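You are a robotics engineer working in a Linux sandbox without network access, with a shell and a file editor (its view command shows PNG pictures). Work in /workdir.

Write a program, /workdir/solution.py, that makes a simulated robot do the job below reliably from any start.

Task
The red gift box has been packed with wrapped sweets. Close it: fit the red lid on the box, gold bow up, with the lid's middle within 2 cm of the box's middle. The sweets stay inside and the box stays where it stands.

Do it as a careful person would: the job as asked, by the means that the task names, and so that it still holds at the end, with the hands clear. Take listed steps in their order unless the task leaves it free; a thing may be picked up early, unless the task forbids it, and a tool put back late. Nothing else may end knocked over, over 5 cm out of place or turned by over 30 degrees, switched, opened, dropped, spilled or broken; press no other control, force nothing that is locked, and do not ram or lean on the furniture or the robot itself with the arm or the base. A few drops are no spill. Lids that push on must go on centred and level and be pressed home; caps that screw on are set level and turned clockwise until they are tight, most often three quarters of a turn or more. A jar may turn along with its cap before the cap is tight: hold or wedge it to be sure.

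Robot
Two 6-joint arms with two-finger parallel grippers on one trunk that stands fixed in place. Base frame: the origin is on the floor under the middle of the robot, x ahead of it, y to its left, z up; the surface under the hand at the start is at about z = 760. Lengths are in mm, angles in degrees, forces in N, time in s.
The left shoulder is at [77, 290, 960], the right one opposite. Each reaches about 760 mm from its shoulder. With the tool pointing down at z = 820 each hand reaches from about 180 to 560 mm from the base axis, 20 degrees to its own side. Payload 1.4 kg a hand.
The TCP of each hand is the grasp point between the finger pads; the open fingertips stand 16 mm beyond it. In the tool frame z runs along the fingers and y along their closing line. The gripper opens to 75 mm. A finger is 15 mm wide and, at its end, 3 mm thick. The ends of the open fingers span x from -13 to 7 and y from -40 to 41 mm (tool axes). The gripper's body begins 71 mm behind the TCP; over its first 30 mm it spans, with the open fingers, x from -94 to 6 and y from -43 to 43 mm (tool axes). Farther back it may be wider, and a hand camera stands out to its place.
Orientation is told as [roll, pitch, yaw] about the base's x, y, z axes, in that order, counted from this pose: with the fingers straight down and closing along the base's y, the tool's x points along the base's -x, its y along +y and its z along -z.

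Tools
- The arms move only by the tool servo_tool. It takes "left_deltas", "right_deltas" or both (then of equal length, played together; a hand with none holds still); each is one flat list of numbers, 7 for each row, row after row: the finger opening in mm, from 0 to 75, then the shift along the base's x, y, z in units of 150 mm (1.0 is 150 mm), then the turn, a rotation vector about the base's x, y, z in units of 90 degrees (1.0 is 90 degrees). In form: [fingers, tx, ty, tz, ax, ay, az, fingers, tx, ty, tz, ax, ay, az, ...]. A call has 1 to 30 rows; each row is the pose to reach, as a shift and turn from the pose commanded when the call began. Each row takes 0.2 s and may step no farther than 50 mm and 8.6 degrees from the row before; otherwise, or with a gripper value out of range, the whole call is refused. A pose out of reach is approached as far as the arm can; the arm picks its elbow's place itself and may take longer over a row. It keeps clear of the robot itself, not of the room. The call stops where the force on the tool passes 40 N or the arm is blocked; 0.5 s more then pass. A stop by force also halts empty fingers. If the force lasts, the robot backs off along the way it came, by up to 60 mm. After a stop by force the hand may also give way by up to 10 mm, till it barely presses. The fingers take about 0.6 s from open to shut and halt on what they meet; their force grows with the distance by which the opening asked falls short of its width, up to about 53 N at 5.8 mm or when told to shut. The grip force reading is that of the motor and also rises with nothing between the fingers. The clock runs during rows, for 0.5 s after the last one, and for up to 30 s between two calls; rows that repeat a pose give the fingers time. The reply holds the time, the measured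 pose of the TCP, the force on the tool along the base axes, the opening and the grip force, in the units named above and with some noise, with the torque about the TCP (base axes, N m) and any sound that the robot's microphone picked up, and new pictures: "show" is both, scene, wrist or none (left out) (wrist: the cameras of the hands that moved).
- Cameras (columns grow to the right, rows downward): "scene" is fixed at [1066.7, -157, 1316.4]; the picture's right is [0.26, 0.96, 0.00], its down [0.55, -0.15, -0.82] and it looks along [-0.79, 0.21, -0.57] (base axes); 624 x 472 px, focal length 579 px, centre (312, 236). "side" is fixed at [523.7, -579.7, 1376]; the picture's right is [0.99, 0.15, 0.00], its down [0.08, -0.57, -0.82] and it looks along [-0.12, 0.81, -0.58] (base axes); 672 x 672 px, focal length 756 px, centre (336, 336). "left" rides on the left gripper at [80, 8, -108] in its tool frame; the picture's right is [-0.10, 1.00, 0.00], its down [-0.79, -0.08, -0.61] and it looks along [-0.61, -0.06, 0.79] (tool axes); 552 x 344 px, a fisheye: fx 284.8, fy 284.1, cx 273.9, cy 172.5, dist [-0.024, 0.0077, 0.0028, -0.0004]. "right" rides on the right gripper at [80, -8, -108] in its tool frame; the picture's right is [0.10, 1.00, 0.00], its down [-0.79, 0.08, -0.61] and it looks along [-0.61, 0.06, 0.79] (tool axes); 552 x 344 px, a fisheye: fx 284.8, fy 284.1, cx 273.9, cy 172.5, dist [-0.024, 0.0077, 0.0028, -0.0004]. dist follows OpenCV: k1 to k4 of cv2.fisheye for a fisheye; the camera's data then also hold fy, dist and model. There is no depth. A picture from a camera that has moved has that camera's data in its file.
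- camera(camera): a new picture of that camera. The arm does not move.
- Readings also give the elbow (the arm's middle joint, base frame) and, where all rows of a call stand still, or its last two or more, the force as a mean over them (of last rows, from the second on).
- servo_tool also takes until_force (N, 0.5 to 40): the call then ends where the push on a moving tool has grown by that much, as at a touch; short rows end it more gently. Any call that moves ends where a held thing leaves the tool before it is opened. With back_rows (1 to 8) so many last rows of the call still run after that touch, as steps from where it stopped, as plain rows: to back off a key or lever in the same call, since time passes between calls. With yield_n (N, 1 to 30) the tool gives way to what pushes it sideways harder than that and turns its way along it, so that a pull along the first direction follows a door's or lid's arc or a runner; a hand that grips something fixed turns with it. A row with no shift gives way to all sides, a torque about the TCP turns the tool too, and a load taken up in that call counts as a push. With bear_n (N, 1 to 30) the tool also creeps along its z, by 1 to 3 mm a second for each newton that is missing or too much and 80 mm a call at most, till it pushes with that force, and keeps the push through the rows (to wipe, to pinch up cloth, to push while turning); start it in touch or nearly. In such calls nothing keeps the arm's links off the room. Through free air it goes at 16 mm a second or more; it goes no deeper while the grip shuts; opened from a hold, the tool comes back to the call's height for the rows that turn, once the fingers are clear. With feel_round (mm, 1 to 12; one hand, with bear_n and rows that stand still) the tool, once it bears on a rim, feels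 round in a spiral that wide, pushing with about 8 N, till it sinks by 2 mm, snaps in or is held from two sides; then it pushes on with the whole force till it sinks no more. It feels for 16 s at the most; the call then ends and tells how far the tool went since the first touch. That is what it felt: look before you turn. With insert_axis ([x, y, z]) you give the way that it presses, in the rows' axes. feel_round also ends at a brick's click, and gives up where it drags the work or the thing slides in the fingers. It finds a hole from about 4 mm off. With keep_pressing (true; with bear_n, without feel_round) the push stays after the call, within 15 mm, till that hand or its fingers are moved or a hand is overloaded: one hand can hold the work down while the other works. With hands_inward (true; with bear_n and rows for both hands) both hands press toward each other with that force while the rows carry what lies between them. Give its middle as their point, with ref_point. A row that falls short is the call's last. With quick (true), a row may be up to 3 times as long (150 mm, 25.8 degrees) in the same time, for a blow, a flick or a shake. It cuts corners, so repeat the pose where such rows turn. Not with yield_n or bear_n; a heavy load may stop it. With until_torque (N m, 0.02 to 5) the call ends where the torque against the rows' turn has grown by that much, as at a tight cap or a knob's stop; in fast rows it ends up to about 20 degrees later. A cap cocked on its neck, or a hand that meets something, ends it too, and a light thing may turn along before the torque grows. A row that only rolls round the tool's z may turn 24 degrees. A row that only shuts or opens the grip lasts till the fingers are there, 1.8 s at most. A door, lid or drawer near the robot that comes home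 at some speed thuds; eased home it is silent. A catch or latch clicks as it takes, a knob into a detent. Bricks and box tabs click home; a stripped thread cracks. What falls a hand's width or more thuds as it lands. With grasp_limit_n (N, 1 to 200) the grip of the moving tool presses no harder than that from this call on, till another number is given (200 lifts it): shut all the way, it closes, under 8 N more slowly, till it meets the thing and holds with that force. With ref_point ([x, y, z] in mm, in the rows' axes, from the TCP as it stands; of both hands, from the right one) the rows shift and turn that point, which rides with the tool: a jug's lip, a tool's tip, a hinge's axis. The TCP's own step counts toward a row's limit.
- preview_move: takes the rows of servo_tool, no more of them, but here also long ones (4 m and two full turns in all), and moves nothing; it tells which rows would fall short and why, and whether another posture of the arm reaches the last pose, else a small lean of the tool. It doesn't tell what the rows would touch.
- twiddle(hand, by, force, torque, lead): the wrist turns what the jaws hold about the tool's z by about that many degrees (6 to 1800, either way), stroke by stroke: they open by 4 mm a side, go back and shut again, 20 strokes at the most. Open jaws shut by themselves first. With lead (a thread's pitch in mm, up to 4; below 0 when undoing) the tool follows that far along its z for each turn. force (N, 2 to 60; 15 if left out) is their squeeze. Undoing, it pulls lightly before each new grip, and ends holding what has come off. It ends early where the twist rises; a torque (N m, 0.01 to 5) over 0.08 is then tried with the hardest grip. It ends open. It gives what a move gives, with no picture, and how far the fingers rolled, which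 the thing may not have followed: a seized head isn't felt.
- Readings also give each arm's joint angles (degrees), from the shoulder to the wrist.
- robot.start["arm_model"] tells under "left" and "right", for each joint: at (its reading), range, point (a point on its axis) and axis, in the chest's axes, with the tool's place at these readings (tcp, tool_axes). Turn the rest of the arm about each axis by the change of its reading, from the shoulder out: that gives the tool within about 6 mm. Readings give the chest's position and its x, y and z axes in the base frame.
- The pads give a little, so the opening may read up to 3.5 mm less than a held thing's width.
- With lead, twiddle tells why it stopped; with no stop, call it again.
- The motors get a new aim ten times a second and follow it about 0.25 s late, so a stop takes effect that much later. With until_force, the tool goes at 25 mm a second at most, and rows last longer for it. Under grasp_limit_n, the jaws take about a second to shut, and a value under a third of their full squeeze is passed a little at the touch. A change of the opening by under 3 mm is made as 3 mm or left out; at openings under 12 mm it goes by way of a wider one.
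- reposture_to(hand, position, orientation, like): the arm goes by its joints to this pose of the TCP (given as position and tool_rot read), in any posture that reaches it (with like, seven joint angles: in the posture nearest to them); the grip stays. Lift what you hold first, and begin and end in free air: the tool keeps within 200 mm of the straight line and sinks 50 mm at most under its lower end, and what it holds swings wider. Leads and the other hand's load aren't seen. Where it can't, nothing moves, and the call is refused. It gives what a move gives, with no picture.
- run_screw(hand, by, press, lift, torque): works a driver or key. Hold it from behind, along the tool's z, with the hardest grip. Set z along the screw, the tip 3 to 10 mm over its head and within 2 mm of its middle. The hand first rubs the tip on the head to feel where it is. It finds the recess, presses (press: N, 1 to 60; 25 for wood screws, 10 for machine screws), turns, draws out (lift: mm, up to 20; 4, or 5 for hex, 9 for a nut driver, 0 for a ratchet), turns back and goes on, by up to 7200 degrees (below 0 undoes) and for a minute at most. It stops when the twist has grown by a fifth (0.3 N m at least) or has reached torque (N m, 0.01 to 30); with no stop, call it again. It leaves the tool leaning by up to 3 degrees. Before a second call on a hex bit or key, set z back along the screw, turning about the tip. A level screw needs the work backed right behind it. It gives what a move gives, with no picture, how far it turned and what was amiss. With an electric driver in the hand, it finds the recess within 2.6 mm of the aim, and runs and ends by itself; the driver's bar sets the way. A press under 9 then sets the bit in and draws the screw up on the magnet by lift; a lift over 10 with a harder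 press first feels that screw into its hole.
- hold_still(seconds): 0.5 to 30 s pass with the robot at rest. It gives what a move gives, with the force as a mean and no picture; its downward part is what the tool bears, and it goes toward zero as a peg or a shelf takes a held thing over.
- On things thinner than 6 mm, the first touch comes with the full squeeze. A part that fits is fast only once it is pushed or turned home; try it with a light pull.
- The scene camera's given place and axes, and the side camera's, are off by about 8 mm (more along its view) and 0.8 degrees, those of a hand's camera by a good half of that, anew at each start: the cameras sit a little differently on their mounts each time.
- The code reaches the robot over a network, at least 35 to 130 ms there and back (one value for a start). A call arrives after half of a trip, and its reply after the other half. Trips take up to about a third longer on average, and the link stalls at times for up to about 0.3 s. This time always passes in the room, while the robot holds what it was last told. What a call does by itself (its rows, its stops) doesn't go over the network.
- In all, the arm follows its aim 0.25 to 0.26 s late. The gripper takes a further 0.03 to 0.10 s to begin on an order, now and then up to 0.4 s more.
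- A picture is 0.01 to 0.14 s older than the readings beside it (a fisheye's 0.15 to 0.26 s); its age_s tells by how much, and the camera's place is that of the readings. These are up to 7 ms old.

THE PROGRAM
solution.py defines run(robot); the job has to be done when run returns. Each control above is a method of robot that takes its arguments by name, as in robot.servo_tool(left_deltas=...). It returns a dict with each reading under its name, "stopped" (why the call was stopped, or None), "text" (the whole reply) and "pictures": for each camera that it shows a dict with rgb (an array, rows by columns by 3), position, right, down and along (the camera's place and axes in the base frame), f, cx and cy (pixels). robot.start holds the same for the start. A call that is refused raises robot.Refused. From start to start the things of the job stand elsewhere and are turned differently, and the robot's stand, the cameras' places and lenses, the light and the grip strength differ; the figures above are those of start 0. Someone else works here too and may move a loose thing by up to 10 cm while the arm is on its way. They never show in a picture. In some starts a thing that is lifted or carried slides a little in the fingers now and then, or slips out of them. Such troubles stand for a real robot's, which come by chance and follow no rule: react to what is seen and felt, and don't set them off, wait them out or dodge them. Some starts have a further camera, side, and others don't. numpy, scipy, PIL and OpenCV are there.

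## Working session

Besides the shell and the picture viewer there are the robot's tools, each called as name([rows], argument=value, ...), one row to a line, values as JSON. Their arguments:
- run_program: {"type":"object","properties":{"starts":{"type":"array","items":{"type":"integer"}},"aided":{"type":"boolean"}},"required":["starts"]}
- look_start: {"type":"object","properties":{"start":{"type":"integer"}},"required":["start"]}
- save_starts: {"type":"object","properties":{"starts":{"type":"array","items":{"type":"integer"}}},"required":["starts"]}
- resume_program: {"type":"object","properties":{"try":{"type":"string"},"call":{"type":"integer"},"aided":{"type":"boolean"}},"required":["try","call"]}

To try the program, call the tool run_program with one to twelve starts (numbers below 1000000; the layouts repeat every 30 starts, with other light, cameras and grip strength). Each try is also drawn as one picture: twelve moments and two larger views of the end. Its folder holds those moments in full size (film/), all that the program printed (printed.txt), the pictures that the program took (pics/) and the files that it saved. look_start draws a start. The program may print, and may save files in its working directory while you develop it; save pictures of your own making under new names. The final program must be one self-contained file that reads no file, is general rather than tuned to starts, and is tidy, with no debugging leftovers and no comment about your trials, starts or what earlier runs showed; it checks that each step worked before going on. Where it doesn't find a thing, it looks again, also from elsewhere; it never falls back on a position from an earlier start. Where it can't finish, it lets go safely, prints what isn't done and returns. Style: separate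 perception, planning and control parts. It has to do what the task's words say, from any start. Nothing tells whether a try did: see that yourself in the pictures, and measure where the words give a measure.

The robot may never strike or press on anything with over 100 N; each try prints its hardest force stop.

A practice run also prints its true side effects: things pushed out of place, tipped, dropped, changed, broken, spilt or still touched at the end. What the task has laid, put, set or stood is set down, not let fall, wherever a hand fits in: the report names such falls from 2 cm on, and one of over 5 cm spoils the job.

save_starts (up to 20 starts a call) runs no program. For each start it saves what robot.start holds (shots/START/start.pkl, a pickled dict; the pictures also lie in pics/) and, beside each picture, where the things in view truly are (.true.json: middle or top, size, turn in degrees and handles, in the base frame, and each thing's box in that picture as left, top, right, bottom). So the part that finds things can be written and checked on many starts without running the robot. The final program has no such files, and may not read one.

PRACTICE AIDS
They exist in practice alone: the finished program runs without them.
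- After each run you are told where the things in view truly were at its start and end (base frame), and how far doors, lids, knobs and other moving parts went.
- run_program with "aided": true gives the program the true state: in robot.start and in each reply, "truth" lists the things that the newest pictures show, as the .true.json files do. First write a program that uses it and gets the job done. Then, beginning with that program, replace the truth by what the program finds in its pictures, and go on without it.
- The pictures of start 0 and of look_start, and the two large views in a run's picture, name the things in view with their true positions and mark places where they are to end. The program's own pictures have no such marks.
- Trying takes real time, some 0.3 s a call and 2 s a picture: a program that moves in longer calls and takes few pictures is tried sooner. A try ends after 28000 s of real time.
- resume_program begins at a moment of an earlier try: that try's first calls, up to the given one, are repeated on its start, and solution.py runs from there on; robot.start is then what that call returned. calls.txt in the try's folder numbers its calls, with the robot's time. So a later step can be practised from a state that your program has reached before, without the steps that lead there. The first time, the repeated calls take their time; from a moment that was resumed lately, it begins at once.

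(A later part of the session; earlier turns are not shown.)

View /workdir/runs/019_start219/film.png

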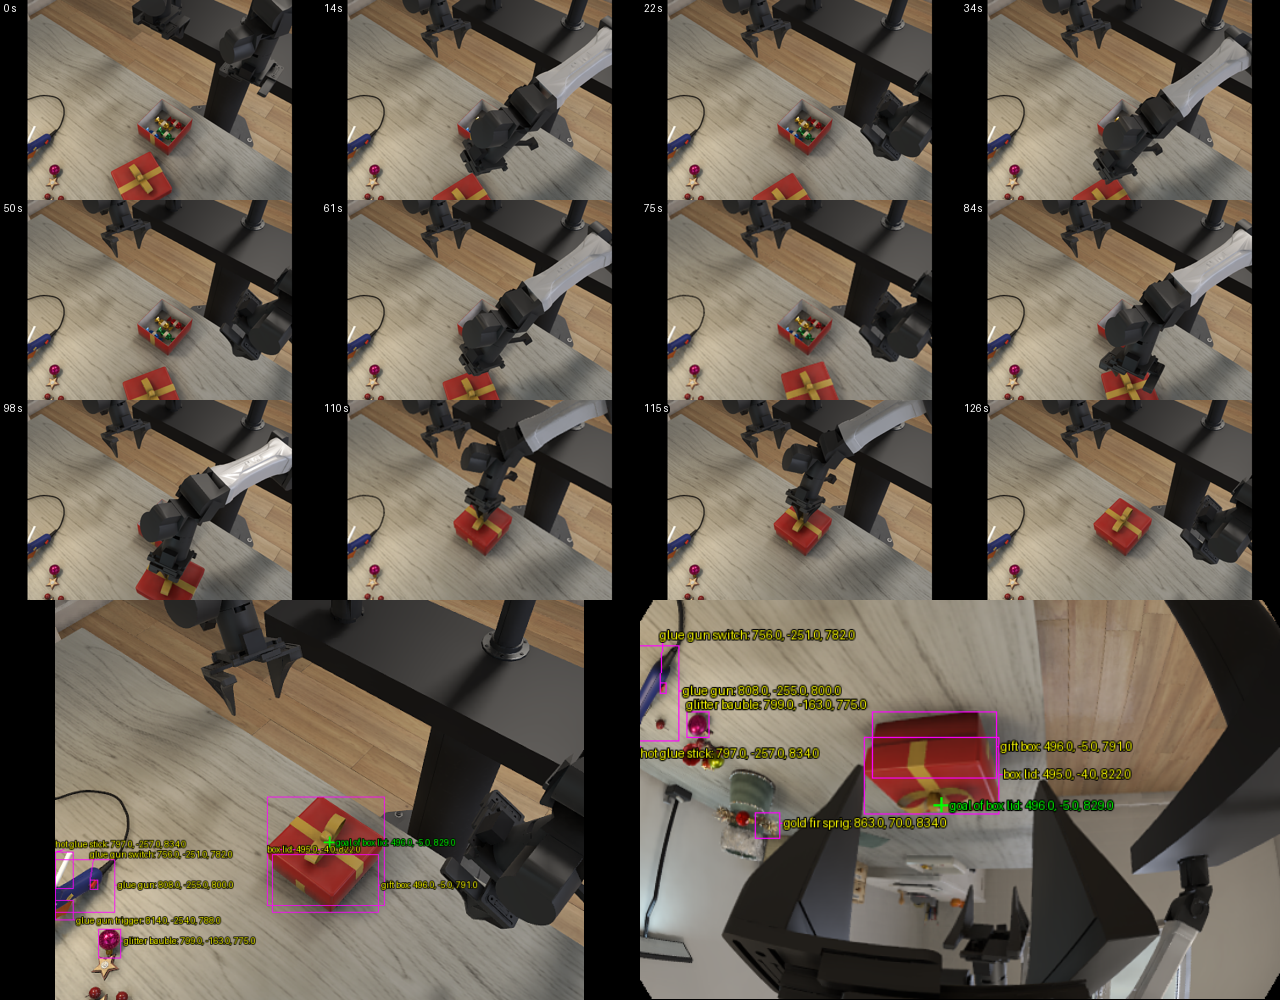

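```bash
cd /workdir && cat brief.sh; ls runs/019_start219; grep -v "camera" runs/019_start219/calls.txt | cut -c1-170; echo; grep -v camera runs/019_start215/calls.txt | cut -c1-170
```

```text
for d in "$@"; do echo "== $d $(grep -c ^SEE $d/dbg.txt) looks"; grep -E "PLAN.*(left|right)|SETBACK|STOP|FAIL|grip 0|RESULT [^N]" $d/dbg.txt | sed 's/  */ /g; s/PLAN plan_//' | cut -c1-110 | tr '\n' ';'; echo; done
calls.txt
film
film.png
pics
printed.txt
solution.py
1 7.6 s servo_tool
2 12.4 s servo_tool
3 13.5 s hold_still
8 16.7 s servo_tool
9 20.9 s servo_tool
10 22.0 s hold_still
15 28.8 s servo_tool
16 29.9 s hold_still
21 32.6 s servo_tool
22 33.7 s hold_still
27 36.2 s servo_tool
28 37.2 s servo_tool
29 41.0 s servo_tool
30 44.2 s servo_tool
31 48.6 s servo_tool
32 49.7 s hold_still
37 56.0 s servo_tool
38 57.0 s hold_still
43 59.7 s servo_tool
44 60.8 s hold_still
49 63.5 s servo_tool
50 67.5 s servo_tool
51 70.5 s servo_tool
52 74.7 s servo_tool
53 75.7 s hold_still
58 82.9 s servo_tool
59 84.0 s hold_still
64 86.7 s servo_tool
65 87.7 s hold_still
70 90.4 s servo_tool
71 91.6 s servo_tool
72 94.4 s servo_tool
73 97.2 s servo_tool
74 98.3 s hold_still
79 102.5 s servo_tool
80 103.6 s hold_still
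85 106.1 s servo_tool
86 110.1 s servo_tool
87 111.2 s hold_still
92 113.6 s servo_tool
93 114.7 s hold_still
98 116.7 s servo_tool
99 119.3 s servo_tool
100 124.7 s servo_tool
101 125.8 s hold_still

1 7.0 s servo_tool
2 12.1 s servo_tool
3 13.2 s hold_still
8 16.2 s servo_tool
9 17.2 s hold_still
14 20.9 s servo_tool
15 25.5 s servo_tool
16 26.6 s hold_still
21 31.7 s servo_tool
22 32.8 s hold_still
27 35.3 s servo_tool
28 36.4 s hold_still
33 39.1 s servo_tool
34 41.1 s servo_tool
35 43.9 s servo_tool
36 44.9 s hold_still
41 49.3 s servo_tool
42 50.4 s hold_still
47 52.9 s servo_tool
48 53.9 s servo_tool
49 57.9 s servo_tool
50 58.9 s hold_still
55 61.3 s servo_tool
56 62.3 s hold_still
61 64.1 s servo_tool
62 66.7 s servo_tool
63 70.7 s servo_tool
64 71.8 s hold_still
```

run_program(starts=[221,222,223,224,225,226,227,228,229])

```text
start 221: the program ran to its end; ended at 67 s after 61 calls; force stops 0; side effects: none; picture: runs/020_start221/film.png
truly, at the start (base frame, mm): box lid middle [560.0, 72.0, 786.0], turned -139.0 degrees; gift box middle [390.0, 0.0, 791.0], turned -90.0 degrees; wrapped sweet middle [377.0, -15.0, 772.0], turned -90.0 degrees; wrapped sweet middle [351.0, 15.0, 772.0], turned -90.0 degrees; wrapped sweet middle [403.0, 15.0, 772.0], turned -90.0 degrees; wrapped sweet middle [429.0, -15.0, 772.0], turned -90.0 degrees; glue gun switch middle [656.0, -251.0, 782.0], turned to 12.0 degrees (shut -12.0, open 12.0); hot glue stick middle [697.0, -257.0, 834.0], turned 11.0 degrees; glitter bauble middle [699.0, -163.0, 775.0], turned 41.0 degrees
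truly, at the end (base frame, mm): box lid middle [393.0, 2.0, 822.0], turned 180.0 degrees; gift box middle [393.0, 3.0, 791.0], turned -90.0 degrees; glue gun switch middle [656.0, -251.0, 782.0], turned to 12.0 degrees (shut -12.0, open 12.0); hot glue stick middle [697.0, -257.0, 834.0], turned 11.0 degrees; glitter bauble middle [699.0, -163.0, 775.0], turned 41.0 degrees; glue gun trigger middle [714.0, -254.0, 788.0], turned to -0.0 degrees (shut 0.0, open 20.0); glue gun middle [708.0, -255.0, 800.0], turned 11.0 degrees; wooden star middle [722.0, -144.0, 765.0], turned -170.0 degrees; glue gun cord middle [646.0, -487.0, 766.0]; frosted craft berry middle [738.0, -89.0, 768.0], turned -104.0 degrees; glue gun stand middle [769.0, -243.0, 767.0], turned to -0.0 degrees (shut 55.0, open 0.0); frosted craft berry middle [759.0, -123.0, 768.0], turned -29.0 degrees; gold fir sprig middle [763.0, 69.0, 834.0], turned -138.0 degrees; glitter bauble middle [759.0, -78.0, 775.0], turned 173.0 degrees; wooden star middle [765.0, -104.0, 765.0], turned -158.0 degrees
truly, parts that move: glue gun switch turns from -12 (shut) to 12 (open) degrees: 12 at the start, 12 to 12 on the way, 12 at the end; glue gun trigger turns from 0 (shut) to 20 (open) degrees: -0 at the start, -0 to -0 on the way, -0 at the end; glue gun stand turns from 55 (shut) to 0 (open) degrees: -0 at the start, -0 to -0 on the way, -0 at the end
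Done: the lid is seated on the box.

start 222: the program ran to its end; ended at 57 s after 49 calls; force stops 0; side effects: none; picture: runs/020_start222/film.png
truly, at the start (base frame, mm): box lid middle [600.0, 43.0, 786.0], turned -116.0 degrees; gift box middle [440.0, 0.0, 791.0], turned -90.0 degrees; wrapped sweet middle [427.0, -15.0, 772.0], turned -90.0 degrees; wrapped sweet middle [401.0, 15.0, 772.0], turned -90.0 degrees; wrapped sweet middle [453.0, 15.0, 772.0], turned -90.0 degrees; wrapped sweet middle [479.0, -15.0, 772.0], turned -90.0 degrees
truly, at the end (base frame, mm): box lid middle [445.0, 3.0, 822.0], turned -90.0 degrees; gift box middle [446.0, 2.0, 791.0], turned -90.0 degrees; glue gun switch middle [706.0, -251.0, 782.0], turned to 12.0 degrees (shut -12.0, open 12.0); hot glue stick middle [747.0, -257.0, 834.0], turned 11.0 degrees; glue gun feed collar middle [771.0, -252.0, 822.0], slid to -0.0 (shut 0.0, open 4.0); glitter bauble middle [749.0, -163.0, 775.0], turned 41.0 degrees; glue gun trigger middle [764.0, -254.0, 788.0], turned to -0.0 degrees (shut 0.0, open 20.0); glue gun middle [758.0, -255.0, 800.0], turned 11.0 degrees; wooden star middle [772.0, -144.0, 765.0], turned -170.0 degrees; glue gun cord middle [696.0, -487.0, 766.0]; frosted craft berry middle [788.0, -89.0, 768.0], turned -104.0 degrees; glue gun stand middle [819.0, -243.0, 767.0], turned to -0.0 degrees (shut 55.0, open 0.0); frosted craft berry middle [809.0, -123.0, 768.0], turned -29.0 degrees; glitter bauble middle [809.0, -78.0, 775.0], turned 173.0 degrees; wooden star middle [815.0, -104.0, 765.0], turned -158.0 degrees; frosted craft berry middle [841.0, -190.0, 768.0], turned 87.0 degrees
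truly, parts that move: left table drawer slides from 0 (shut) to 320 (open) mm: 0 at the start, 0 to 0 on the way, 0 at the end; glue gun switch turns from -12 (shut) to 12 (open) degrees: 12 at the start, 12 to 12 on the way, 12 at the end; glue gun feed collar slides from 0 (shut) to 4 (open) mm: -0 at the start, -0 to -0 on the way, -0 at the end; glue gun trigger turns from 0 (shut) to 20 (open) degrees: -0 at the start, -0 to -0 on the way, -0 at the end; glue gun stand turns from 55 (shut) to 0 (open) degrees: -0 at the start, -0 to -0 on the way, -0 at the end
Done: the lid is seated on the box.

start 223: the program ran to its end; ended at 73 s after 68 calls; force stops 0; side effects: none; picture: runs/020_start223/film.png
truly, at the start (base frame, mm): box lid middle [578.0, 127.0, 786.0], turned 11.0 degrees; gift box middle [390.0, 50.0, 791.0], turned -90.0 degrees; wrapped sweet middle [377.0, 35.0, 772.0], turned -90.0 degrees; wrapped sweet middle [351.0, 65.0, 772.0], turned -90.0 degrees; wrapped sweet middle [403.0, 65.0, 772.0], turned -90.0 degrees; wrapped sweet middle [429.0, 35.0, 772.0], turned -90.0 degrees
truly, at the end (base frame, mm): box lid middle [393.0, 50.0, 822.0], turned -1.0 degrees; gift box middle [393.0, 49.0, 791.0], turned -90.0 degrees; glue gun switch middle [656.0, -201.0, 782.0], turned to 12.0 degrees (shut -12.0, open 12.0); glitter bauble middle [699.0, -113.0, 775.0], turned 41.0 degrees; glue gun trigger middle [714.0, -204.0, 788.0], turned to -0.0 degrees (shut 0.0, open 20.0); glue gun middle [708.0, -205.0, 800.0], turned 11.0 degrees; wooden star middle [722.0, -94.0, 765.0], turned -170.0 degrees; glue gun cord middle [646.0, -437.0, 766.0]; frosted craft berry middle [738.0, -39.0, 768.0], turned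 -104.0 degrees; frosted craft berry middle [759.0, -73.0, 768.0], turned -29.0 degrees; gold fir sprig middle [763.0, 119.0, 834.0], turned -138.0 degrees
truly, parts that move: glue gun switch turns from -12 (shut) to 12 (open) degrees: 12 at the start, 12 to 12 on the way, 12 at the end; glue gun trigger turns from 0 (shut) to 20 (open) degrees: -0 at the start, -0 to -0 on the way, -0 at the end; glue gun stand turns from 55 (shut) to 0 (open) degrees: -0 at the start, -0 to -0 on the way, -0 at the end
Done: the lid is seated on the box.

start 224: the program ran to its end; ended at 56 s after 49 calls; force stops 0; side effects: none; picture: runs/020_start224/film.png
truly, at the start (base frame, mm): box lid middle [643.0, 105.0, 786.0], turned -39.0 degrees; gift box middle [440.0, 50.0, 791.0], turned -90.0 degrees; wrapped sweet middle [401.0, 65.0, 772.0], turned -90.0 degrees; wrapped sweet middle [427.0, 35.0, 772.0], turned -90.0 degrees; wrapped sweet middle [453.0, 65.0, 772.0], turned -90.0 degrees; wrapped sweet middle [479.0, 35.0, 772.0], turned -90.0 degrees; right table drawer middle [538.0, -340.0, 670.0], slid to 0.0 (shut 0.0, open 320.0); glue gun switch middle [706.0, -201.0, 782.0], turned to 12.0 degrees (shut -12.0, open 12.0)
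truly, at the end (base frame, mm): box lid middle [443.0, 49.0, 822.0], turned 0.0 degrees; gift box middle [442.0, 48.0, 791.0], turned -90.0 degrees; glue gun switch middle [706.0, -201.0, 782.0], turned to 12.0 degrees (shut -12.0, open 12.0); hot glue stick middle [747.0, -207.0, 834.0], turned 11.0 degrees; glue gun feed collar middle [771.0, -202.0, 822.0], slid to -0.0 (shut 0.0, open 4.0); glitter bauble middle [749.0, -113.0, 775.0], turned 41.0 degrees; glue gun trigger middle [764.0, -204.0, 788.0], turned to -0.0 degrees (shut 0.0, open 20.0); glue gun middle [758.0, -205.0, 800.0], turned 11.0 degrees; wooden star middle [772.0, -94.0, 765.0], turned -170.0 degrees; glue gun cord middle [696.0, -437.0, 766.0]; frosted craft berry middle [788.0, -39.0, 768.0], turned -104.0 degrees; glue gun stand middle [819.0, -193.0, 767.0], turned to -0.0 degrees (shut 55.0, open 0.0); frosted craft berry middle [809.0, -73.0, 768.0], turned -29.0 degrees
truly, parts that move: right table drawer slides from 0 (shut) to 320 (open) mm: 0 at the start, 0 to 0 on the way, 0 at the end; glue gun switch turns from -12 (shut) to 12 (open) degrees: 12 at the start, 12 to 12 on the way, 12 at the end; glue gun feed collar slides from 0 (shut) to 4 (open) mm: -0 at the start, -0 to -0 on the way, -0 at the end; glue gun trigger turns from 0 (shut) to 20 (open) degrees: -0 at the start, -0 to -0 on the way, -0 at the end; glue gun stand turns from 55 (shut) to 0 (open) degrees: -0 at the start, -0 to -0 on the way, -0 at the end
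Done: the lid is seated on the box.

start 225: the program ran to its end; ended at 57 s after 51 calls; force stops 0; side effects: none; picture: runs/020_start225/film.png
truly, at the start (base frame, mm): box lid middle [604.0, 45.0, 786.0], turned -62.0 degrees; gift box middle [390.0, 0.0, 791.0], turned -90.0 degrees; wrapped sweet middle [351.0, 15.0, 772.0], turned -90.0 degrees; wrapped sweet middle [377.0, -15.0, 772.0], turned -90.0 degrees; wrapped sweet middle [403.0, 15.0, 772.0], turned -90.0 degrees; wrapped sweet middle [429.0, -15.0, 772.0], turned -90.0 degrees
truly, at the end (base frame, mm): box lid middle [391.0, -3.0, 822.0], turned -91.0 degrees; gift box middle [392.0, -3.0, 791.0], turned -91.0 degrees; glue gun switch middle [656.0, -251.0, 782.0], turned to 12.0 degrees (shut -12.0, open 12.0); hot glue stick middle [697.0, -257.0, 834.0], turned 11.0 degrees; glitter bauble middle [699.0, -163.0, 775.0], turned 41.0 degrees; glue gun trigger middle [714.0, -254.0, 788.0], turned to -0.0 degrees (shut 0.0, open 20.0); glue gun middle [708.0, -255.0, 800.0], turned 11.0 degrees; wooden star middle [722.0, -144.0, 765.0], turned -170.0 degrees; glue gun cord middle [646.0, -487.0, 766.0]; frosted craft berry middle [738.0, -88.0, 768.0], turned -104.0 degrees; frosted craft berry middle [759.0, -123.0, 768.0], turned -29.0 degrees; gold fir sprig middle [763.0, 70.0, 834.0], turned -138.0 degrees
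truly, parts that move: glue gun switch turns from -12 (shut) to 12 (open) degrees: 12 at the start, 12 to 12 on the way, 12 at the end; glue gun trigger turns from 0 (shut) to 20 (open) degrees: -0 at the start, -0 to -0 on the way, -0 at the end; right table drawer slides from 0 (shut) to 320 (open) mm: 0 at the start, 0 to 0 on the way, 0 at the end
Done: the lid is seated on the box.

start 226: the program ran to its end; ended at 52 s after 49 calls; force stops 0; side effects: none; picture: runs/020_start226/film.png
truly, at the start (base frame, mm): box lid middle [586.0, 140.0, 786.0], turned -144.0 degrees; gift box middle [390.0, 50.0, 791.0], turned -90.0 degrees; wrapped sweet middle [351.0, 65.0, 772.0], turned -90.0 degrees; wrapped sweet middle [377.0, 35.0, 772.0], turned -90.0 degrees; wrapped sweet middle [403.0, 65.0, 772.0], turned -90.0 degrees; wrapped sweet middle [429.0, 35.0, 772.0], turned -90.0 degrees
truly, at the end (base frame, mm): box lid middle [392.0, 48.0, 822.0], turned 180.0 degrees; gift box middle [392.0, 49.0, 791.0], turned -90.0 degrees; glue gun switch middle [656.0, -201.0, 782.0], turned to 12.0 degrees (shut -12.0, open 12.0); gold fir sprig middle [763.0, 120.0, 834.0], turned -138.0 degrees
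truly, parts that move: glue gun switch turns from -12 (shut) to 12 (open) degrees: 12 at the start, 12 to 12 on the way, 12 at the end; glue gun trigger turns from 0 (shut) to 20 (open) degrees: -0 at the start, -0 to -0 on the way, -0 at the end
Done: the lid is seated on the box.

start 227: the program ran to its end; ended at 79 s after 69 calls; force stops 0; side effects: none; picture: runs/020_start227/film.png
truly, at the start (base frame, mm): box lid middle [566.0, 150.0, 786.0], turned 74.0 degrees; gift box middle [390.0, 50.0, 791.0], turned -90.0 degrees; wrapped sweet middle [377.0, 35.0, 772.0], turned -90.0 degrees; wrapped sweet middle [351.0, 65.0, 772.0], turned -90.0 degrees; wrapped sweet middle [403.0, 65.0, 772.0], turned -90.0 degrees; wrapped sweet middle [429.0, 35.0, 772.0], turned -90.0 degrees
truly, at the end (base frame, mm): box lid middle [395.0, 47.0, 822.0], turned -1.0 degrees; gift box middle [395.0, 47.0, 791.0], turned -91.0 degrees; right table drawer middle [488.0, -340.0, 670.0], slid to 0.0 (shut 0.0, open 320.0); gold fir sprig middle [763.0, 120.0, 834.0], turned -138.0 degrees
truly, parts that move: right table drawer slides from 0 (shut) to 320 (open) mm: 0 at the start, 0 to 0 on the way, 0 at the end; glue gun trigger turns from 0 (shut) to 20 (open) degrees: -0 at the start, -0 to -0 on the way, -0 at the end; glue gun switch turns from -12 (shut) to 12 (open) degrees: 12 at the start, 12 to 12 on the way, 12 at the end
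Done: the lid is seated on the box.

start 228: the program ran to its end; ended at 56 s after 50 calls; force stops 0; side effects: none; picture: runs/020_start228/film.png
truly, at the start (base frame, mm): box lid middle [650.0, 69.0, 786.0], turned -17.0 degrees; gift box middle [490.0, -50.0, 791.0], turned -90.0 degrees; wrapped sweet middle [451.0, -35.0, 772.0], turned -90.0 degrees; wrapped sweet middle [477.0, -65.0, 772.0], turned -90.0 degrees; wrapped sweet middle [503.0, -35.0, 772.0], turned -90.0 degrees; wrapped sweet middle [529.0, -65.0, 772.0], turned -90.0 degrees; left table drawer middle [588.0, 340.0, 670.0], slid to 0.0 (shut 0.0, open 320.0)
truly, at the end (base frame, mm): box lid middle [492.0, -52.0, 822.0], turned 0.0 degrees; gift box middle [492.0, -53.0, 791.0], turned -90.0 degrees; gold fir sprig middle [863.0, 19.0, 834.0], turned -138.0 degrees
truly, parts that move: left table drawer slides from 0 (shut) to 320 (open) mm: 0 at the start, 0 to 0 on the way, 0 at the end; right table drawer slides from 0 (shut) to 320 (open) mm: 0 at the start, 0 to 0 on the way, 0 at the end; glue gun trigger turns from 0 (shut) to 20 (open) degrees: -0 at the start, -0 to -0 on the way, -0 at the end; glue gun switch turns from -12 (shut) to 12 (open) degrees: 12 at the start, 12 to 12 on the way, 12 at the end
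Done: the lid is seated on the box.

start 229: the program ran to its end; ended at 55 s after 54 calls; force stops 0; side effects: none; picture: runs/020_start229/film.png
truly, at the start (base frame, mm): box lid middle [622.0, 41.0, 786.0], turned -56.0 degrees; gift box middle [440.0, -50.0, 791.0], turned -90.0 degrees; wrapped sweet middle [401.0, -35.0, 772.0], turned -90.0 degrees; wrapped sweet middle [427.0, -65.0, 772.0], turned -90.0 degrees; wrapped sweet middle [453.0, -35.0, 772.0], turned -90.0 degrees; wrapped sweet middle [479.0, -65.0, 772.0], turned -90.0 degrees
truly, at the end (base frame, mm): box lid middle [442.0, -53.0, 822.0], turned -90.0 degrees; gift box middle [443.0, -52.0, 791.0], turned -90.0 degrees; glue gun switch middle [706.0, -301.0, 782.0], turned to 12.0 degrees (shut -12.0, open 12.0); hot glue stick middle [747.0, -307.0, 834.0], turned 11.0 degrees; glitter bauble middle [749.0, -213.0, 775.0], turned 41.0 degrees; glue gun trigger middle [764.0, -304.0, 788.0], turned to -0.0 degrees (shut 0.0, open 20.0); glue gun middle [758.0, -305.0, 800.0], turned 11.0 degrees; wooden star middle [772.0, -194.0, 765.0], turned -170.0 degrees; glue gun cord middle [696.0, -537.0, 766.0]; frosted craft berry middle [788.0, -139.0, 768.0], turned -104.0 degrees; glue gun stand middle [819.0, -293.0, 767.0], turned to -0.0 degrees (shut 55.0, open 0.0); frosted craft berry middle [809.0, -173.0, 768.0], turned -29.0 degrees; gold fir sprig middle [813.0, 19.0, 834.0], turned -138.0 degrees; glitter bauble middle [809.0, -128.0, 775.0], turned 173.0 degrees; wooden star middle [815.0, -154.0, 765.0], turned -158.0 degrees
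truly, parts that move: glue gun trigger turns from 0 (shut) to 20 (open) degrees: -0 at the start, -0 to -0 on the way, -0 at the end; glue gun switch turns from -12 (shut) to 12 (open) degrees: 12 at the start, 12 to 12 on the way, 12 at the end; glue gun stand turns from 55 (shut) to 0 (open) degrees: -0 at the start, -0 to -0 on the way, -0 at the end
Done: the lid is seated on the box.
```

View /workdir/runs/019_start215/film.png

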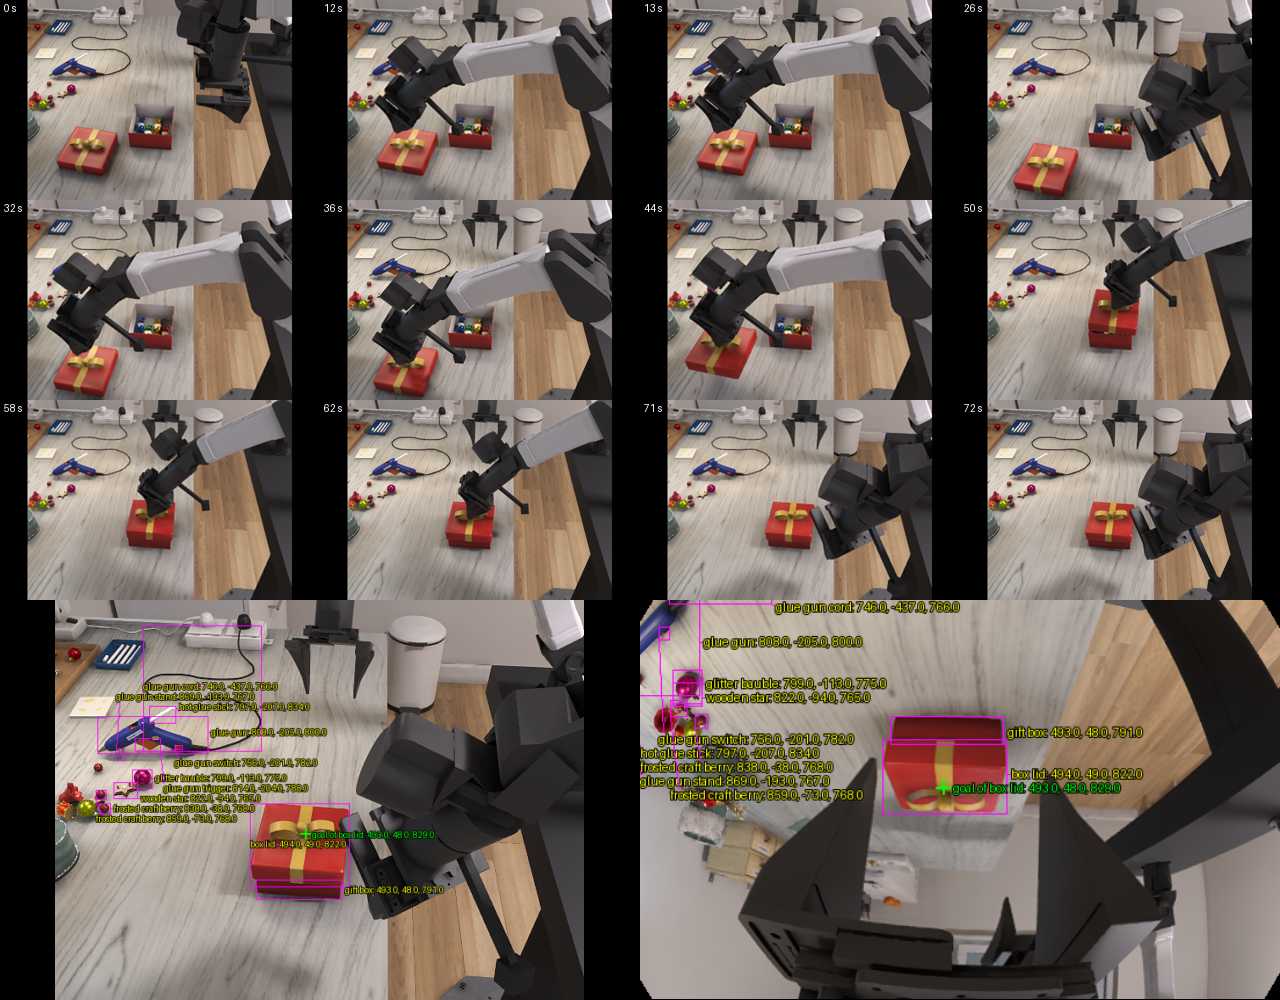

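run_program(starts=[230,231,232,233,235,236,237,238,239])

```text
start 230: the program ran to its end; ended at 75 s after 68 calls; force stops 0; side effects: none; picture: runs/021_start230/film.png
truly, at the start (base frame, mm): box lid middle [579.0, 143.0, 786.0], turned 5.0 degrees; gift box middle [390.0, 0.0, 791.0], turned -90.0 degrees; wrapped sweet middle [377.0, -15.0, 772.0], turned -90.0 degrees; wrapped sweet middle [351.0, 15.0, 772.0], turned -90.0 degrees; wrapped sweet middle [429.0, -15.0, 772.0], turned -90.0 degrees; wrapped sweet middle [403.0, 15.0, 772.0], turned -90.0 degrees; glitter bauble middle [699.0, -163.0, 775.0], turned 41.0 degrees; hot glue stick middle [697.0, -257.0, 834.0], turned 11.0 degrees
truly, at the end (base frame, mm): box lid middle [391.0, -2.0, 822.0], turned 0.0 degrees; gift box middle [392.0, -3.0, 791.0], turned -90.0 degrees; glue gun switch middle [656.0, -251.0, 782.0], turned to 12.0 degrees (shut -12.0, open 12.0); hot glue stick middle [697.0, -257.0, 834.0], turned 11.0 degrees; glitter bauble middle [699.0, -163.0, 775.0], turned 41.0 degrees; glue gun trigger middle [714.0, -254.0, 788.0], turned to -0.0 degrees (shut 0.0, open 20.0); glue gun middle [708.0, -255.0, 800.0], turned 11.0 degrees; wooden star middle [722.0, -144.0, 765.0], turned -170.0 degrees; glue gun cord middle [646.0, -487.0, 766.0]; frosted craft berry middle [738.0, -89.0, 768.0], turned -104.0 degrees; glue gun stand middle [769.0, -243.0, 767.0], turned to -0.0 degrees (shut 55.0, open 0.0); frosted craft berry middle [759.0, -123.0, 768.0], turned -29.0 degrees; gold fir sprig middle [763.0, 69.0, 834.0], turned -138.0 degrees
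truly, parts that move: glue gun trigger turns from 0 (shut) to 20 (open) degrees: -0 at the start, -0 to -0 on the way, -0 at the end; glue gun switch turns from -12 (shut) to 12 (open) degrees: 12 at the start, 12 to 12 on the way, 12 at the end; glue gun stand turns from 55 (shut) to 0 (open) degrees: -0 at the start, -0 to -0 on the way, -0 at the end
Done: the lid is seated on the box.

start 231: the program ran to its end; ended at 70 s after 62 calls; force stops 0; side effects: none; picture: runs/021_start231/film.png
truly, at the start (base frame, mm): box lid middle [683.0, 144.0, 786.0], turned -42.0 degrees; gift box middle [490.0, 50.0, 791.0], turned -90.0 degrees; wrapped sweet middle [477.0, 35.0, 772.0], turned -90.0 degrees; wrapped sweet middle [451.0, 65.0, 772.0], turned -90.0 degrees; wrapped sweet middle [503.0, 65.0, 772.0], turned -90.0 degrees; wrapped sweet middle [529.0, 35.0, 772.0], turned -90.0 degrees
truly, at the end (base frame, mm): box lid middle [490.0, 49.0, 822.0], turned -90.0 degrees; gift box middle [491.0, 49.0, 791.0], turned -90.0 degrees; glue gun switch middle [756.0, -201.0, 782.0], turned to 12.0 degrees (shut -12.0, open 12.0); hot glue stick middle [797.0, -207.0, 834.0], turned 11.0 degrees; glitter bauble middle [799.0, -113.0, 775.0], turned 41.0 degrees; glue gun trigger middle [814.0, -204.0, 788.0], turned to -0.0 degrees (shut 0.0, open 20.0); glue gun middle [808.0, -205.0, 800.0], turned 11.0 degrees; wooden star middle [822.0, -94.0, 765.0], turned -170.0 degrees; glue gun cord middle [746.0, -437.0, 766.0]; frosted craft berry middle [838.0, -39.0, 768.0], turned -104.0 degrees; glue gun stand middle [869.0, -193.0, 767.0], turned to -0.0 degrees (shut 55.0, open 0.0); frosted craft berry middle [859.0,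 -73.0, 768.0], turned -29.0 degrees
truly, parts that move: right table drawer slides from 0 (shut) to 320 (open) mm: 0 at the start, 0 to 0 on the way, 0 at the end; glue gun switch turns from -12 (shut) to 12 (open) degrees: 12 at the start, 12 to 12 on the way, 12 at the end; glue gun trigger turns from 0 (shut) to 20 (open) degrees: -0 at the start, -0 to -0 on the way, -0 at the end; glue gun stand turns from 55 (shut) to 0 (open) degrees: -0 at the start, -0 to -0 on the way, -0 at the end
Done: the lid is seated on the box.

start 232: the program ran to its end; ended at 56 s after 55 calls; force stops 0; side effects: none; picture: runs/021_start232/film.png
truly, at the start (base frame, mm): box lid middle [681.0, 78.0, 786.0], turned -32.0 degrees; gift box middle [490.0, 0.0, 791.0], turned -90.0 degrees; wrapped sweet middle [451.0, 15.0, 772.0], turned -90.0 degrees; wrapped sweet middle [477.0, -15.0, 772.0], turned -90.0 degrees; wrapped sweet middle [503.0, 15.0, 772.0], turned -90.0 degrees; wrapped sweet middle [529.0, -15.0, 772.0], turned -90.0 degrees
truly, at the end (base frame, mm): box lid middle [491.0, -2.0, 822.0], turned 0.0 degrees; gift box middle [491.0, -1.0, 791.0], turned -90.0 degrees; glue gun switch middle [756.0, -251.0, 782.0], turned to 12.0 degrees (shut -12.0, open 12.0); hot glue stick middle [797.0, -257.0, 834.0], turned 11.0 degrees; glue gun feed collar middle [821.0, -252.0, 822.0], slid to -0.0 (shut 0.0, open 4.0); glitter bauble middle [799.0, -163.0, 775.0], turned 41.0 degrees; glue gun trigger middle [814.0, -254.0, 788.0], turned to -0.0 degrees (shut 0.0, open 20.0); glue gun middle [808.0, -255.0, 800.0], turned 11.0 degrees; wooden star middle [822.0, -144.0, 765.0], turned -170.0 degrees; glue gun cord middle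 [746.0, -487.0, 766.0]; frosted craft berry middle [838.0, -89.0, 768.0], turned -104.0 degrees; glue gun stand middle [869.0, -243.0, 767.0], turned to -0.0 degrees (shut 55.0, open 0.0); frosted craft berry middle [859.0, -123.0, 768.0], turned -29.0 degrees; glitter bauble middle [859.0, -78.0, 775.0], turned 173.0 degrees; wooden star middle [865.0, -104.0, 765.0], turned -158.0 degrees
truly, parts that move: glue gun switch turns from -12 (shut) to 12 (open) degrees: 12 at the start, 12 to 12 on the way, 12 at the end; right table drawer slides from 0 (shut) to 320 (open) mm: 0 at the start, 0 to 0 on the way, 0 at the end; glue gun feed collar slides from 0 (shut) to 4 (open) mm: -0 at the start, -0 to -0 on the way, -0 at the end; glue gun trigger turns from 0 (shut) to 20 (open) degrees: -0 at the start, -0 to -0 on the way, -0 at the end; glue gun stand turns from 55 (shut) to 0 (open) degrees: -0 at the start, -0 to -0 on the way, -0 at the end
Done: the lid is seated on the box.

start 233: the program ran to its end; ended at 55 s after 48 calls; force stops 0; side effects: none; picture: runs/021_start233/film.png
truly, at the start (base frame, mm): box lid middle [611.0, 92.0, 786.0], turned -24.0 degrees; gift box middle [440.0, 50.0, 791.0], turned -90.0 degrees; wrapped sweet middle [427.0, 35.0, 772.0], turned -90.0 degrees; wrapped sweet middle [401.0, 65.0, 772.0], turned -90.0 degrees; wrapped sweet middle [479.0, 35.0, 772.0], turned -90.0 degrees; wrapped sweet middle [453.0, 65.0, 772.0], turned -90.0 degrees; glue gun switch middle [706.0, -201.0, 782.0], turned to 12.0 degrees (shut -12.0, open 12.0); right table drawer middle [538.0, -340.0, 670.0], slid to 0.0 (shut 0.0, open 320.0)
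truly, at the end (base frame, mm): box lid middle [443.0, 48.0, 822.0], turned -1.0 degrees; gift box middle [443.0, 48.0, 791.0], turned -90.0 degrees; glue gun switch middle [706.0, -201.0, 782.0], turned to 12.0 degrees (shut -12.0, open 12.0); hot glue stick middle [747.0, -207.0, 834.0], turned 11.0 degrees; glitter bauble middle [749.0, -113.0, 775.0], turned 41.0 degrees; glue gun trigger middle [764.0, -204.0, 788.0], turned to -0.0 degrees (shut 0.0, open 20.0); glue gun middle [758.0, -205.0, 800.0], turned 11.0 degrees; wooden star middle [772.0, -94.0, 765.0], turned -170.0 degrees; glue gun cord middle [696.0, -437.0, 766.0]; frosted craft berry middle [788.0, -38.0, 768.0], turned -104.0 degrees; glue gun stand middle [819.0, -193.0, 767.0], turned to -0.0 degrees (shut 55.0, open 0.0); frosted craft berry middle [809.0, -73.0, 768.0], turned -29.0 degrees; glitter bauble middle [809.0, -27.0, 775.0], turned 173.0 degrees; wooden star middle [815.0, -54.0, 765.0], turned -158.0 degrees
truly, parts that move: glue gun switch turns from -12 (shut) to 12 (open) degrees: 12 at the start, 12 to 12 on the way, 12 at the end; right table drawer slides from 0 (shut) to 320 (open) mm: 0 at the start, 0 to 0 on the way, 0 at the end; glue gun trigger turns from 0 (shut) to 20 (open) degrees: -0 at the start, -0 to -0 on the way, -0 at the end; glue gun stand turns from 55 (shut) to 0 (open) degrees: -0 at the start, -0 to -0 on the way, -0 at the end
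Done: the lid is seated on the box.

start 235: the program ran to its end; ended at 53 s after 49 calls; force stops 0; side effects: none; picture: runs/021_start235/film.png
truly, at the start (base frame, mm): box lid middle [619.0, 111.0, 786.0], turned 3.0 degrees; gift box middle [440.0, 0.0, 791.0], turned -90.0 degrees; wrapped sweet middle [401.0, 15.0, 772.0], turned -90.0 degrees; wrapped sweet middle [427.0, -15.0, 772.0], turned -90.0 degrees; wrapped sweet middle [453.0, 15.0, 772.0], turned -90.0 degrees; wrapped sweet middle [479.0, -15.0, 772.0], turned -90.0 degrees
truly, at the end (base frame, mm): box lid middle [443.0, -1.0, 822.0], turned 0.0 degrees; gift box middle [443.0, -2.0, 791.0], turned -90.0 degrees; glue gun switch middle [706.0, -251.0, 782.0], turned to 12.0 degrees (shut -12.0, open 12.0); gold fir sprig middle [813.0, 69.0, 834.0], turned -138.0 degrees
truly, parts that move: right table drawer slides from 0 (shut) to 320 (open) mm: 0 at the start, 0 to 0 on the way, 0 at the end; glue gun switch turns from -12 (shut) to 12 (open) degrees: 12 at the start, 12 to 12 on the way, 12 at the end; left table drawer slides from 0 (shut) to 320 (open) mm: 0 at the start, 0 to 0 on the way, 0 at the end; glue gun trigger turns from 0 (shut) to 20 (open) degrees: -0 at the start, -0 to -0 on the way, -0 at the end
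Done: the lid is seated on the box.

start 236: the program ran to its end; ended at 55 s after 50 calls; force stops 0; side effects: none; picture: runs/021_start236/film.png
truly, at the start (base frame, mm): box lid middle [646.0, 10.0, 786.0], turned -82.0 degrees; gift box middle [440.0, 0.0, 791.0], turned -90.0 degrees; wrapped sweet middle [401.0, 15.0, 772.0], turned -90.0 degrees; wrapped sweet middle [427.0, -15.0, 772.0], turned -90.0 degrees; wrapped sweet middle [453.0, 15.0, 772.0], turned -90.0 degrees; wrapped sweet middle [479.0, -15.0, 772.0], turned -90.0 degrees
truly, at the end (base frame, mm): box lid middle [441.0, -3.0, 822.0], turned -90.0 degrees; gift box middle [442.0, -3.0, 791.0], turned -90.0 degrees; glue gun switch middle [706.0, -251.0, 782.0], turned to 12.0 degrees (shut -12.0, open 12.0); hot glue stick middle [747.0, -257.0, 834.0], turned 11.0 degrees; glitter bauble middle [749.0, -163.0, 775.0], turned 41.0 degrees; glue gun trigger middle [764.0, -254.0, 788.0], turned to -0.0 degrees (shut 0.0, open 20.0); glue gun middle [758.0, -255.0, 800.0], turned 11.0 degrees; wooden star middle [772.0, -144.0, 765.0], turned -170.0 degrees; glue gun cord middle [696.0, -487.0, 766.0]; frosted craft berry middle [788.0, -88.0, 768.0], turned -104.0 degrees; glue gun stand middle [819.0, -243.0, 767.0], turned to -0.0 degrees (shut 55.0, open 0.0); frosted craft berry middle [809.0, -123.0, 768.0], turned -29.0 degrees; gold fir sprig middle [813.0, 70.0, 834.0], turned -138.0 degrees; glitter bauble middle [809.0, -77.0, 775.0], turned 173.0 degrees; wooden star middle [815.0, -104.0, 765.0], turned -158.0 degrees
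truly, parts that move: glue gun switch turns from -12 (shut) to 12 (open) degrees: 12 at the start, 12 to 12 on the way, 12 at the end; right table drawer slides from 0 (shut) to 320 (open) mm: 0 at the start, 0 to 0 on the way, 0 at the end; glue gun trigger turns from 0 (shut) to 20 (open) degrees: -0 at the start, -0 to -0 on the way, -0 at the end; glue gun stand turns from 55 (shut) to 0 (open) degrees: -0 at the start, -0 to -0 on the way, -0 at the end
Done: the lid is seated on the box.

start 237: the program ran to its end; ended at 65 s after 65 calls; force stops 0; side effects: none; picture: runs/021_start237/film.png
truly, at the start (base frame, mm): box lid middle [685.0, 13.0, 786.0], turned 139.0 degrees; gift box middle [490.0, -50.0, 791.0], turned -90.0 degrees; wrapped sweet middle [451.0, -35.0, 772.0], turned -90.0 degrees; wrapped sweet middle [477.0, -65.0, 772.0], turned -90.0 degrees; wrapped sweet middle [503.0, -35.0, 772.0], turned -90.0 degrees; wrapped sweet middle [529.0, -65.0, 772.0], turned -90.0 degrees
truly, at the end (base frame, mm): box lid middle [492.0, -53.0, 822.0], turned 90.0 degrees; gift box middle [493.0, -53.0, 791.0], turned -90.0 degrees; glue gun switch middle [756.0, -301.0, 782.0], turned to 12.0 degrees (shut -12.0, open 12.0); hot glue stick middle [797.0, -307.0, 834.0], turned 11.0 degrees; glitter bauble middle [799.0, -213.0, 775.0], turned 41.0 degrees; glue gun trigger middle [814.0, -304.0, 788.0], turned to -0.0 degrees (shut 0.0, open 20.0); glue gun middle [808.0, -305.0, 800.0], turned 11.0 degrees; wooden star middle [822.0, -194.0, 765.0], turned -170.0 degrees; glue gun cord middle [746.0, -537.0, 766.0]; frosted craft berry middle [838.0, -139.0, 768.0], turned -104.0 degrees; glue gun stand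 middle [869.0, -293.0, 767.0], turned to -0.0 degrees (shut 55.0, open 0.0); gold fir sprig middle [863.0, 19.0, 834.0], turned -138.0 degrees; frosted craft berry middle [859.0, -173.0, 768.0], turned -29.0 degrees
truly, parts that move: right table drawer slides from 0 (shut) to 320 (open) mm: 0 at the start, 0 to 0 on the way, 0 at the end; glue gun trigger turns from 0 (shut) to 20 (open) degrees: -0 at the start, -0 to -0 on the way, -0 at the end; glue gun switch turns from -12 (shut) to 12 (open) degrees: 12 at the start, 12 to 12 on the way, 12 at the end; glue gun stand turns from 55 (shut) to 0 (open) degrees: -0 at the start, -0 to -0 on the way, -0 at the end
Done: the lid is seated on the box.

start 238: the program ran to its end; ended at 52 s after 51 calls; force stops 0; side effects: none; picture: runs/021_start238/film.png
truly, at the start (base frame, mm): box lid middle [530.0, 35.0, 786.0], turned -2.0 degrees; gift box middle [390.0, 0.0, 791.0], turned -90.0 degrees; wrapped sweet middle [377.0, -15.0, 772.0], turned -90.0 degrees; wrapped sweet middle [351.0, 15.0, 772.0], turned -90.0 degrees; wrapped sweet middle [429.0, -15.0, 772.0], turned -90.0 degrees; wrapped sweet middle [403.0, 15.0, 772.0], turned -90.0 degrees; glue gun switch middle [656.0, -251.0, 782.0], turned to 12.0 degrees (shut -12.0, open 12.0); glitter bauble middle [699.0, -163.0, 775.0], turned 41.0 degrees; hot glue stick middle [697.0, -257.0, 834.0], turned 11.0 degrees
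truly, at the end (base frame, mm): box lid middle [392.0, -3.0, 822.0], turned 0.0 degrees; gift box middle [392.0, -2.0, 791.0], turned -90.0 degrees; glue gun switch middle [656.0, -251.0, 782.0], turned to 12.0 degrees (shut -12.0, open 12.0); hot glue stick middle [697.0, -257.0, 834.0], turned 11.0 degrees; glitter bauble middle [699.0, -163.0, 775.0], turned 41.0 degrees; glue gun trigger middle [714.0, -254.0, 788.0], turned to -0.0 degrees (shut 0.0, open 20.0); glue gun middle [708.0, -255.0, 800.0], turned 11.0 degrees; wooden star middle [722.0, -144.0, 765.0], turned -170.0 degrees; glue gun cord middle [646.0, -487.0, 766.0]; frosted craft berry middle [738.0, -88.0, 768.0], turned -104.0 degrees; glue gun stand middle [769.0, -243.0, 767.0], turned to -0.0 degrees (shut 55.0, open 0.0); frosted craft berry middle [759.0, -123.0, 768.0], turned -29.0 degrees; glitter bauble middle [759.0, -77.0, 775.0], turned 173.0 degrees; wooden star middle [765.0, -104.0, 765.0], turned -158.0 degrees
truly, parts that move: glue gun switch turns from -12 (shut) to 12 (open) degrees: 12 at the start, 12 to 12 on the way, 12 at the end; glue gun trigger turns from 0 (shut) to 20 (open) degrees: -0 at the start, -0 to -0 on the way, -0 at the end; glue gun stand turns from 55 (shut) to 0 (open) degrees: -0 at the start, -0 to -0 on the way, -0 at the end
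Done: the lid is seated on the box.

start 239: the program ran to its end; ended at 58 s after 48 calls; force stops 0; side effects: none; picture: runs/021_start239/film.png
truly, at the start (base frame, mm): box lid middle [662.0, 3.0, 786.0], turned 170.0 degrees; gift box middle [440.0, -50.0, 791.0], turned -90.0 degrees; wrapped sweet middle [427.0, -65.0, 772.0], turned -90.0 degrees; wrapped sweet middle [401.0, -35.0, 772.0], turned -90.0 degrees; wrapped sweet middle [479.0, -65.0, 772.0], turned -90.0 degrees; wrapped sweet middle [453.0, -35.0, 772.0], turned -90.0 degrees; glue gun switch middle [706.0, -301.0, 782.0], turned to 12.0 degrees (shut -12.0, open 12.0); hot glue stick middle [747.0, -307.0, 834.0], turned 11.0 degrees
truly, at the end (base frame, mm): box lid middle [443.0, -54.0, 822.0], turned 180.0 degrees; gift box middle [443.0, -55.0, 791.0], turned -91.0 degrees; glue gun switch middle [706.0, -301.0, 782.0], turned to 12.0 degrees (shut -12.0, open 12.0); hot glue stick middle [747.0, -307.0, 834.0], turned 11.0 degrees; glitter bauble middle [749.0, -213.0, 775.0], turned 41.0 degrees; glue gun trigger middle [764.0, -304.0, 788.0], turned to -0.0 degrees (shut 0.0, open 20.0); glue gun middle [758.0, -305.0, 800.0], turned 11.0 degrees; wooden star middle [772.0, -194.0, 765.0], turned -170.0 degrees; glue gun cord middle [696.0, -537.0, 766.0]; frosted craft berry middle [788.0, -139.0, 768.0], turned -104.0 degrees; glue gun stand middle [819.0, -293.0, 767.0], turned to -0.0 degrees (shut 55.0, open 0.0); gold fir sprig middle [813.0, 19.0, 834.0], turned -138.0 degrees; frosted craft berry middle [809.0, -173.0, 768.0], turned -29.0 degrees; glitter bauble middle [809.0, -128.0, 775.0], turned 173.0 degrees; wooden star middle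 [815.0, -154.0, 765.0], turned -158.0 degrees
truly, parts that move: glue gun switch turns from -12 (shut) to 12 (open) degrees: 12 at the start, 12 to 12 on the way, 12 at the end; glue gun stand turns from 55 (shut) to 0 (open) degrees: -0 at the start, -0 to -0 on the way, -0 at the end; glue gun trigger turns from 0 (shut) to 20 (open) degrees: -0 at the start, -0 to -0 on the way, -0 at the end
Done: the lid is seated on the box.
```

```bash
cd /workdir && python3 - <<'E'
from PIL import Image, ImageDraw
for name, runs in (("a", ["020_start221","020_start223","020_start227"]), ("b", ["021_start230","021_start231","021_start237"])):
    out = Image.new("RGB", (1280, 1800))
    for i, r in enumerate(runs):
        im = Image.open(f"runs/{r}/film.png").convert("RGB").crop((0,0,1280,600))
        ImageDraw.Draw(im).text((2,20), r[-3:], fill=(255,255,0))
        out.paste(im, (0, 600*i))
    out.save(f"viz/long_{name}.png")
E
for r in 020_start221 020_start223 020_start227 021_start230 021_start231 021_start237 019_start234 019_start214; do echo -n "$r: "; grep -v camera runs/$r/calls.txt | awk '{printf "%s%s ", ($4=="hold_still"?"L":"m"), int($2)}'; echo; done; cmp solution.py runs/021_start239/solution.py && echo same; python3 -m pyflakes solution.py 2>&1 | head
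```

```text
020_start221: m7 m11 L12 m15 m20 L21 m26 L28 m30 L31 m34 m36 m39 L40 m44 L45 m47 m51 L52 m55 L56 m58 m61 m66 L67 
020_start223: m6 m11 L12 m15 m20 L21 m28 L29 m31 L32 m35 m37 m39 L40 m45 L46 m49 L50 m52 m53 m57 L58 m61 L62 m63 m66 m71 L72 
020_start227: m6 m10 L11 m14 L15 m19 m23 L24 m32 L33 m36 L37 m40 m43 m45 L46 m52 L53 m55 m57 m58 m62 L63 m66 L67 m69 m72 m77 L78 
021_start230: m6 m10 L11 m15 L16 m19 m25 L26 m32 L33 m36 L37 m40 m42 m45 L46 m51 L52 m54 m55 m59 L60 m63 L64 m66 m69 m74 L75 
021_start231: m7 m12 L13 m16 m21 L22 m28 L29 m32 L33 m35 m38 m41 L42 m46 L47 m50 m51 m55 L56 m58 L60 m62 m65 m68 L70 
021_start237: m7 m14 m15 L16 m19 L20 m22 L23 m25 m26 m27 m29 m32 L33 m37 L38 m41 L42 m44 m45 m46 m50 L51 m53 L54 m57 m59 m63 L64 
019_start234: m6 m12 L13 m16 L17 m19 m20 m23 m26 L27 m31 L32 m34 L36 m38 m39 m40 m44 L45 m47 L48 m50 m53 m57 L58 
019_start214: m7 m12 L13 m16 L17 m26 m29 m32 L33 m44 L45 m48 m49 m53 L54 m56 L57 m59 m62 m66 L67 
same
python3.13: No module named pyflakes
```

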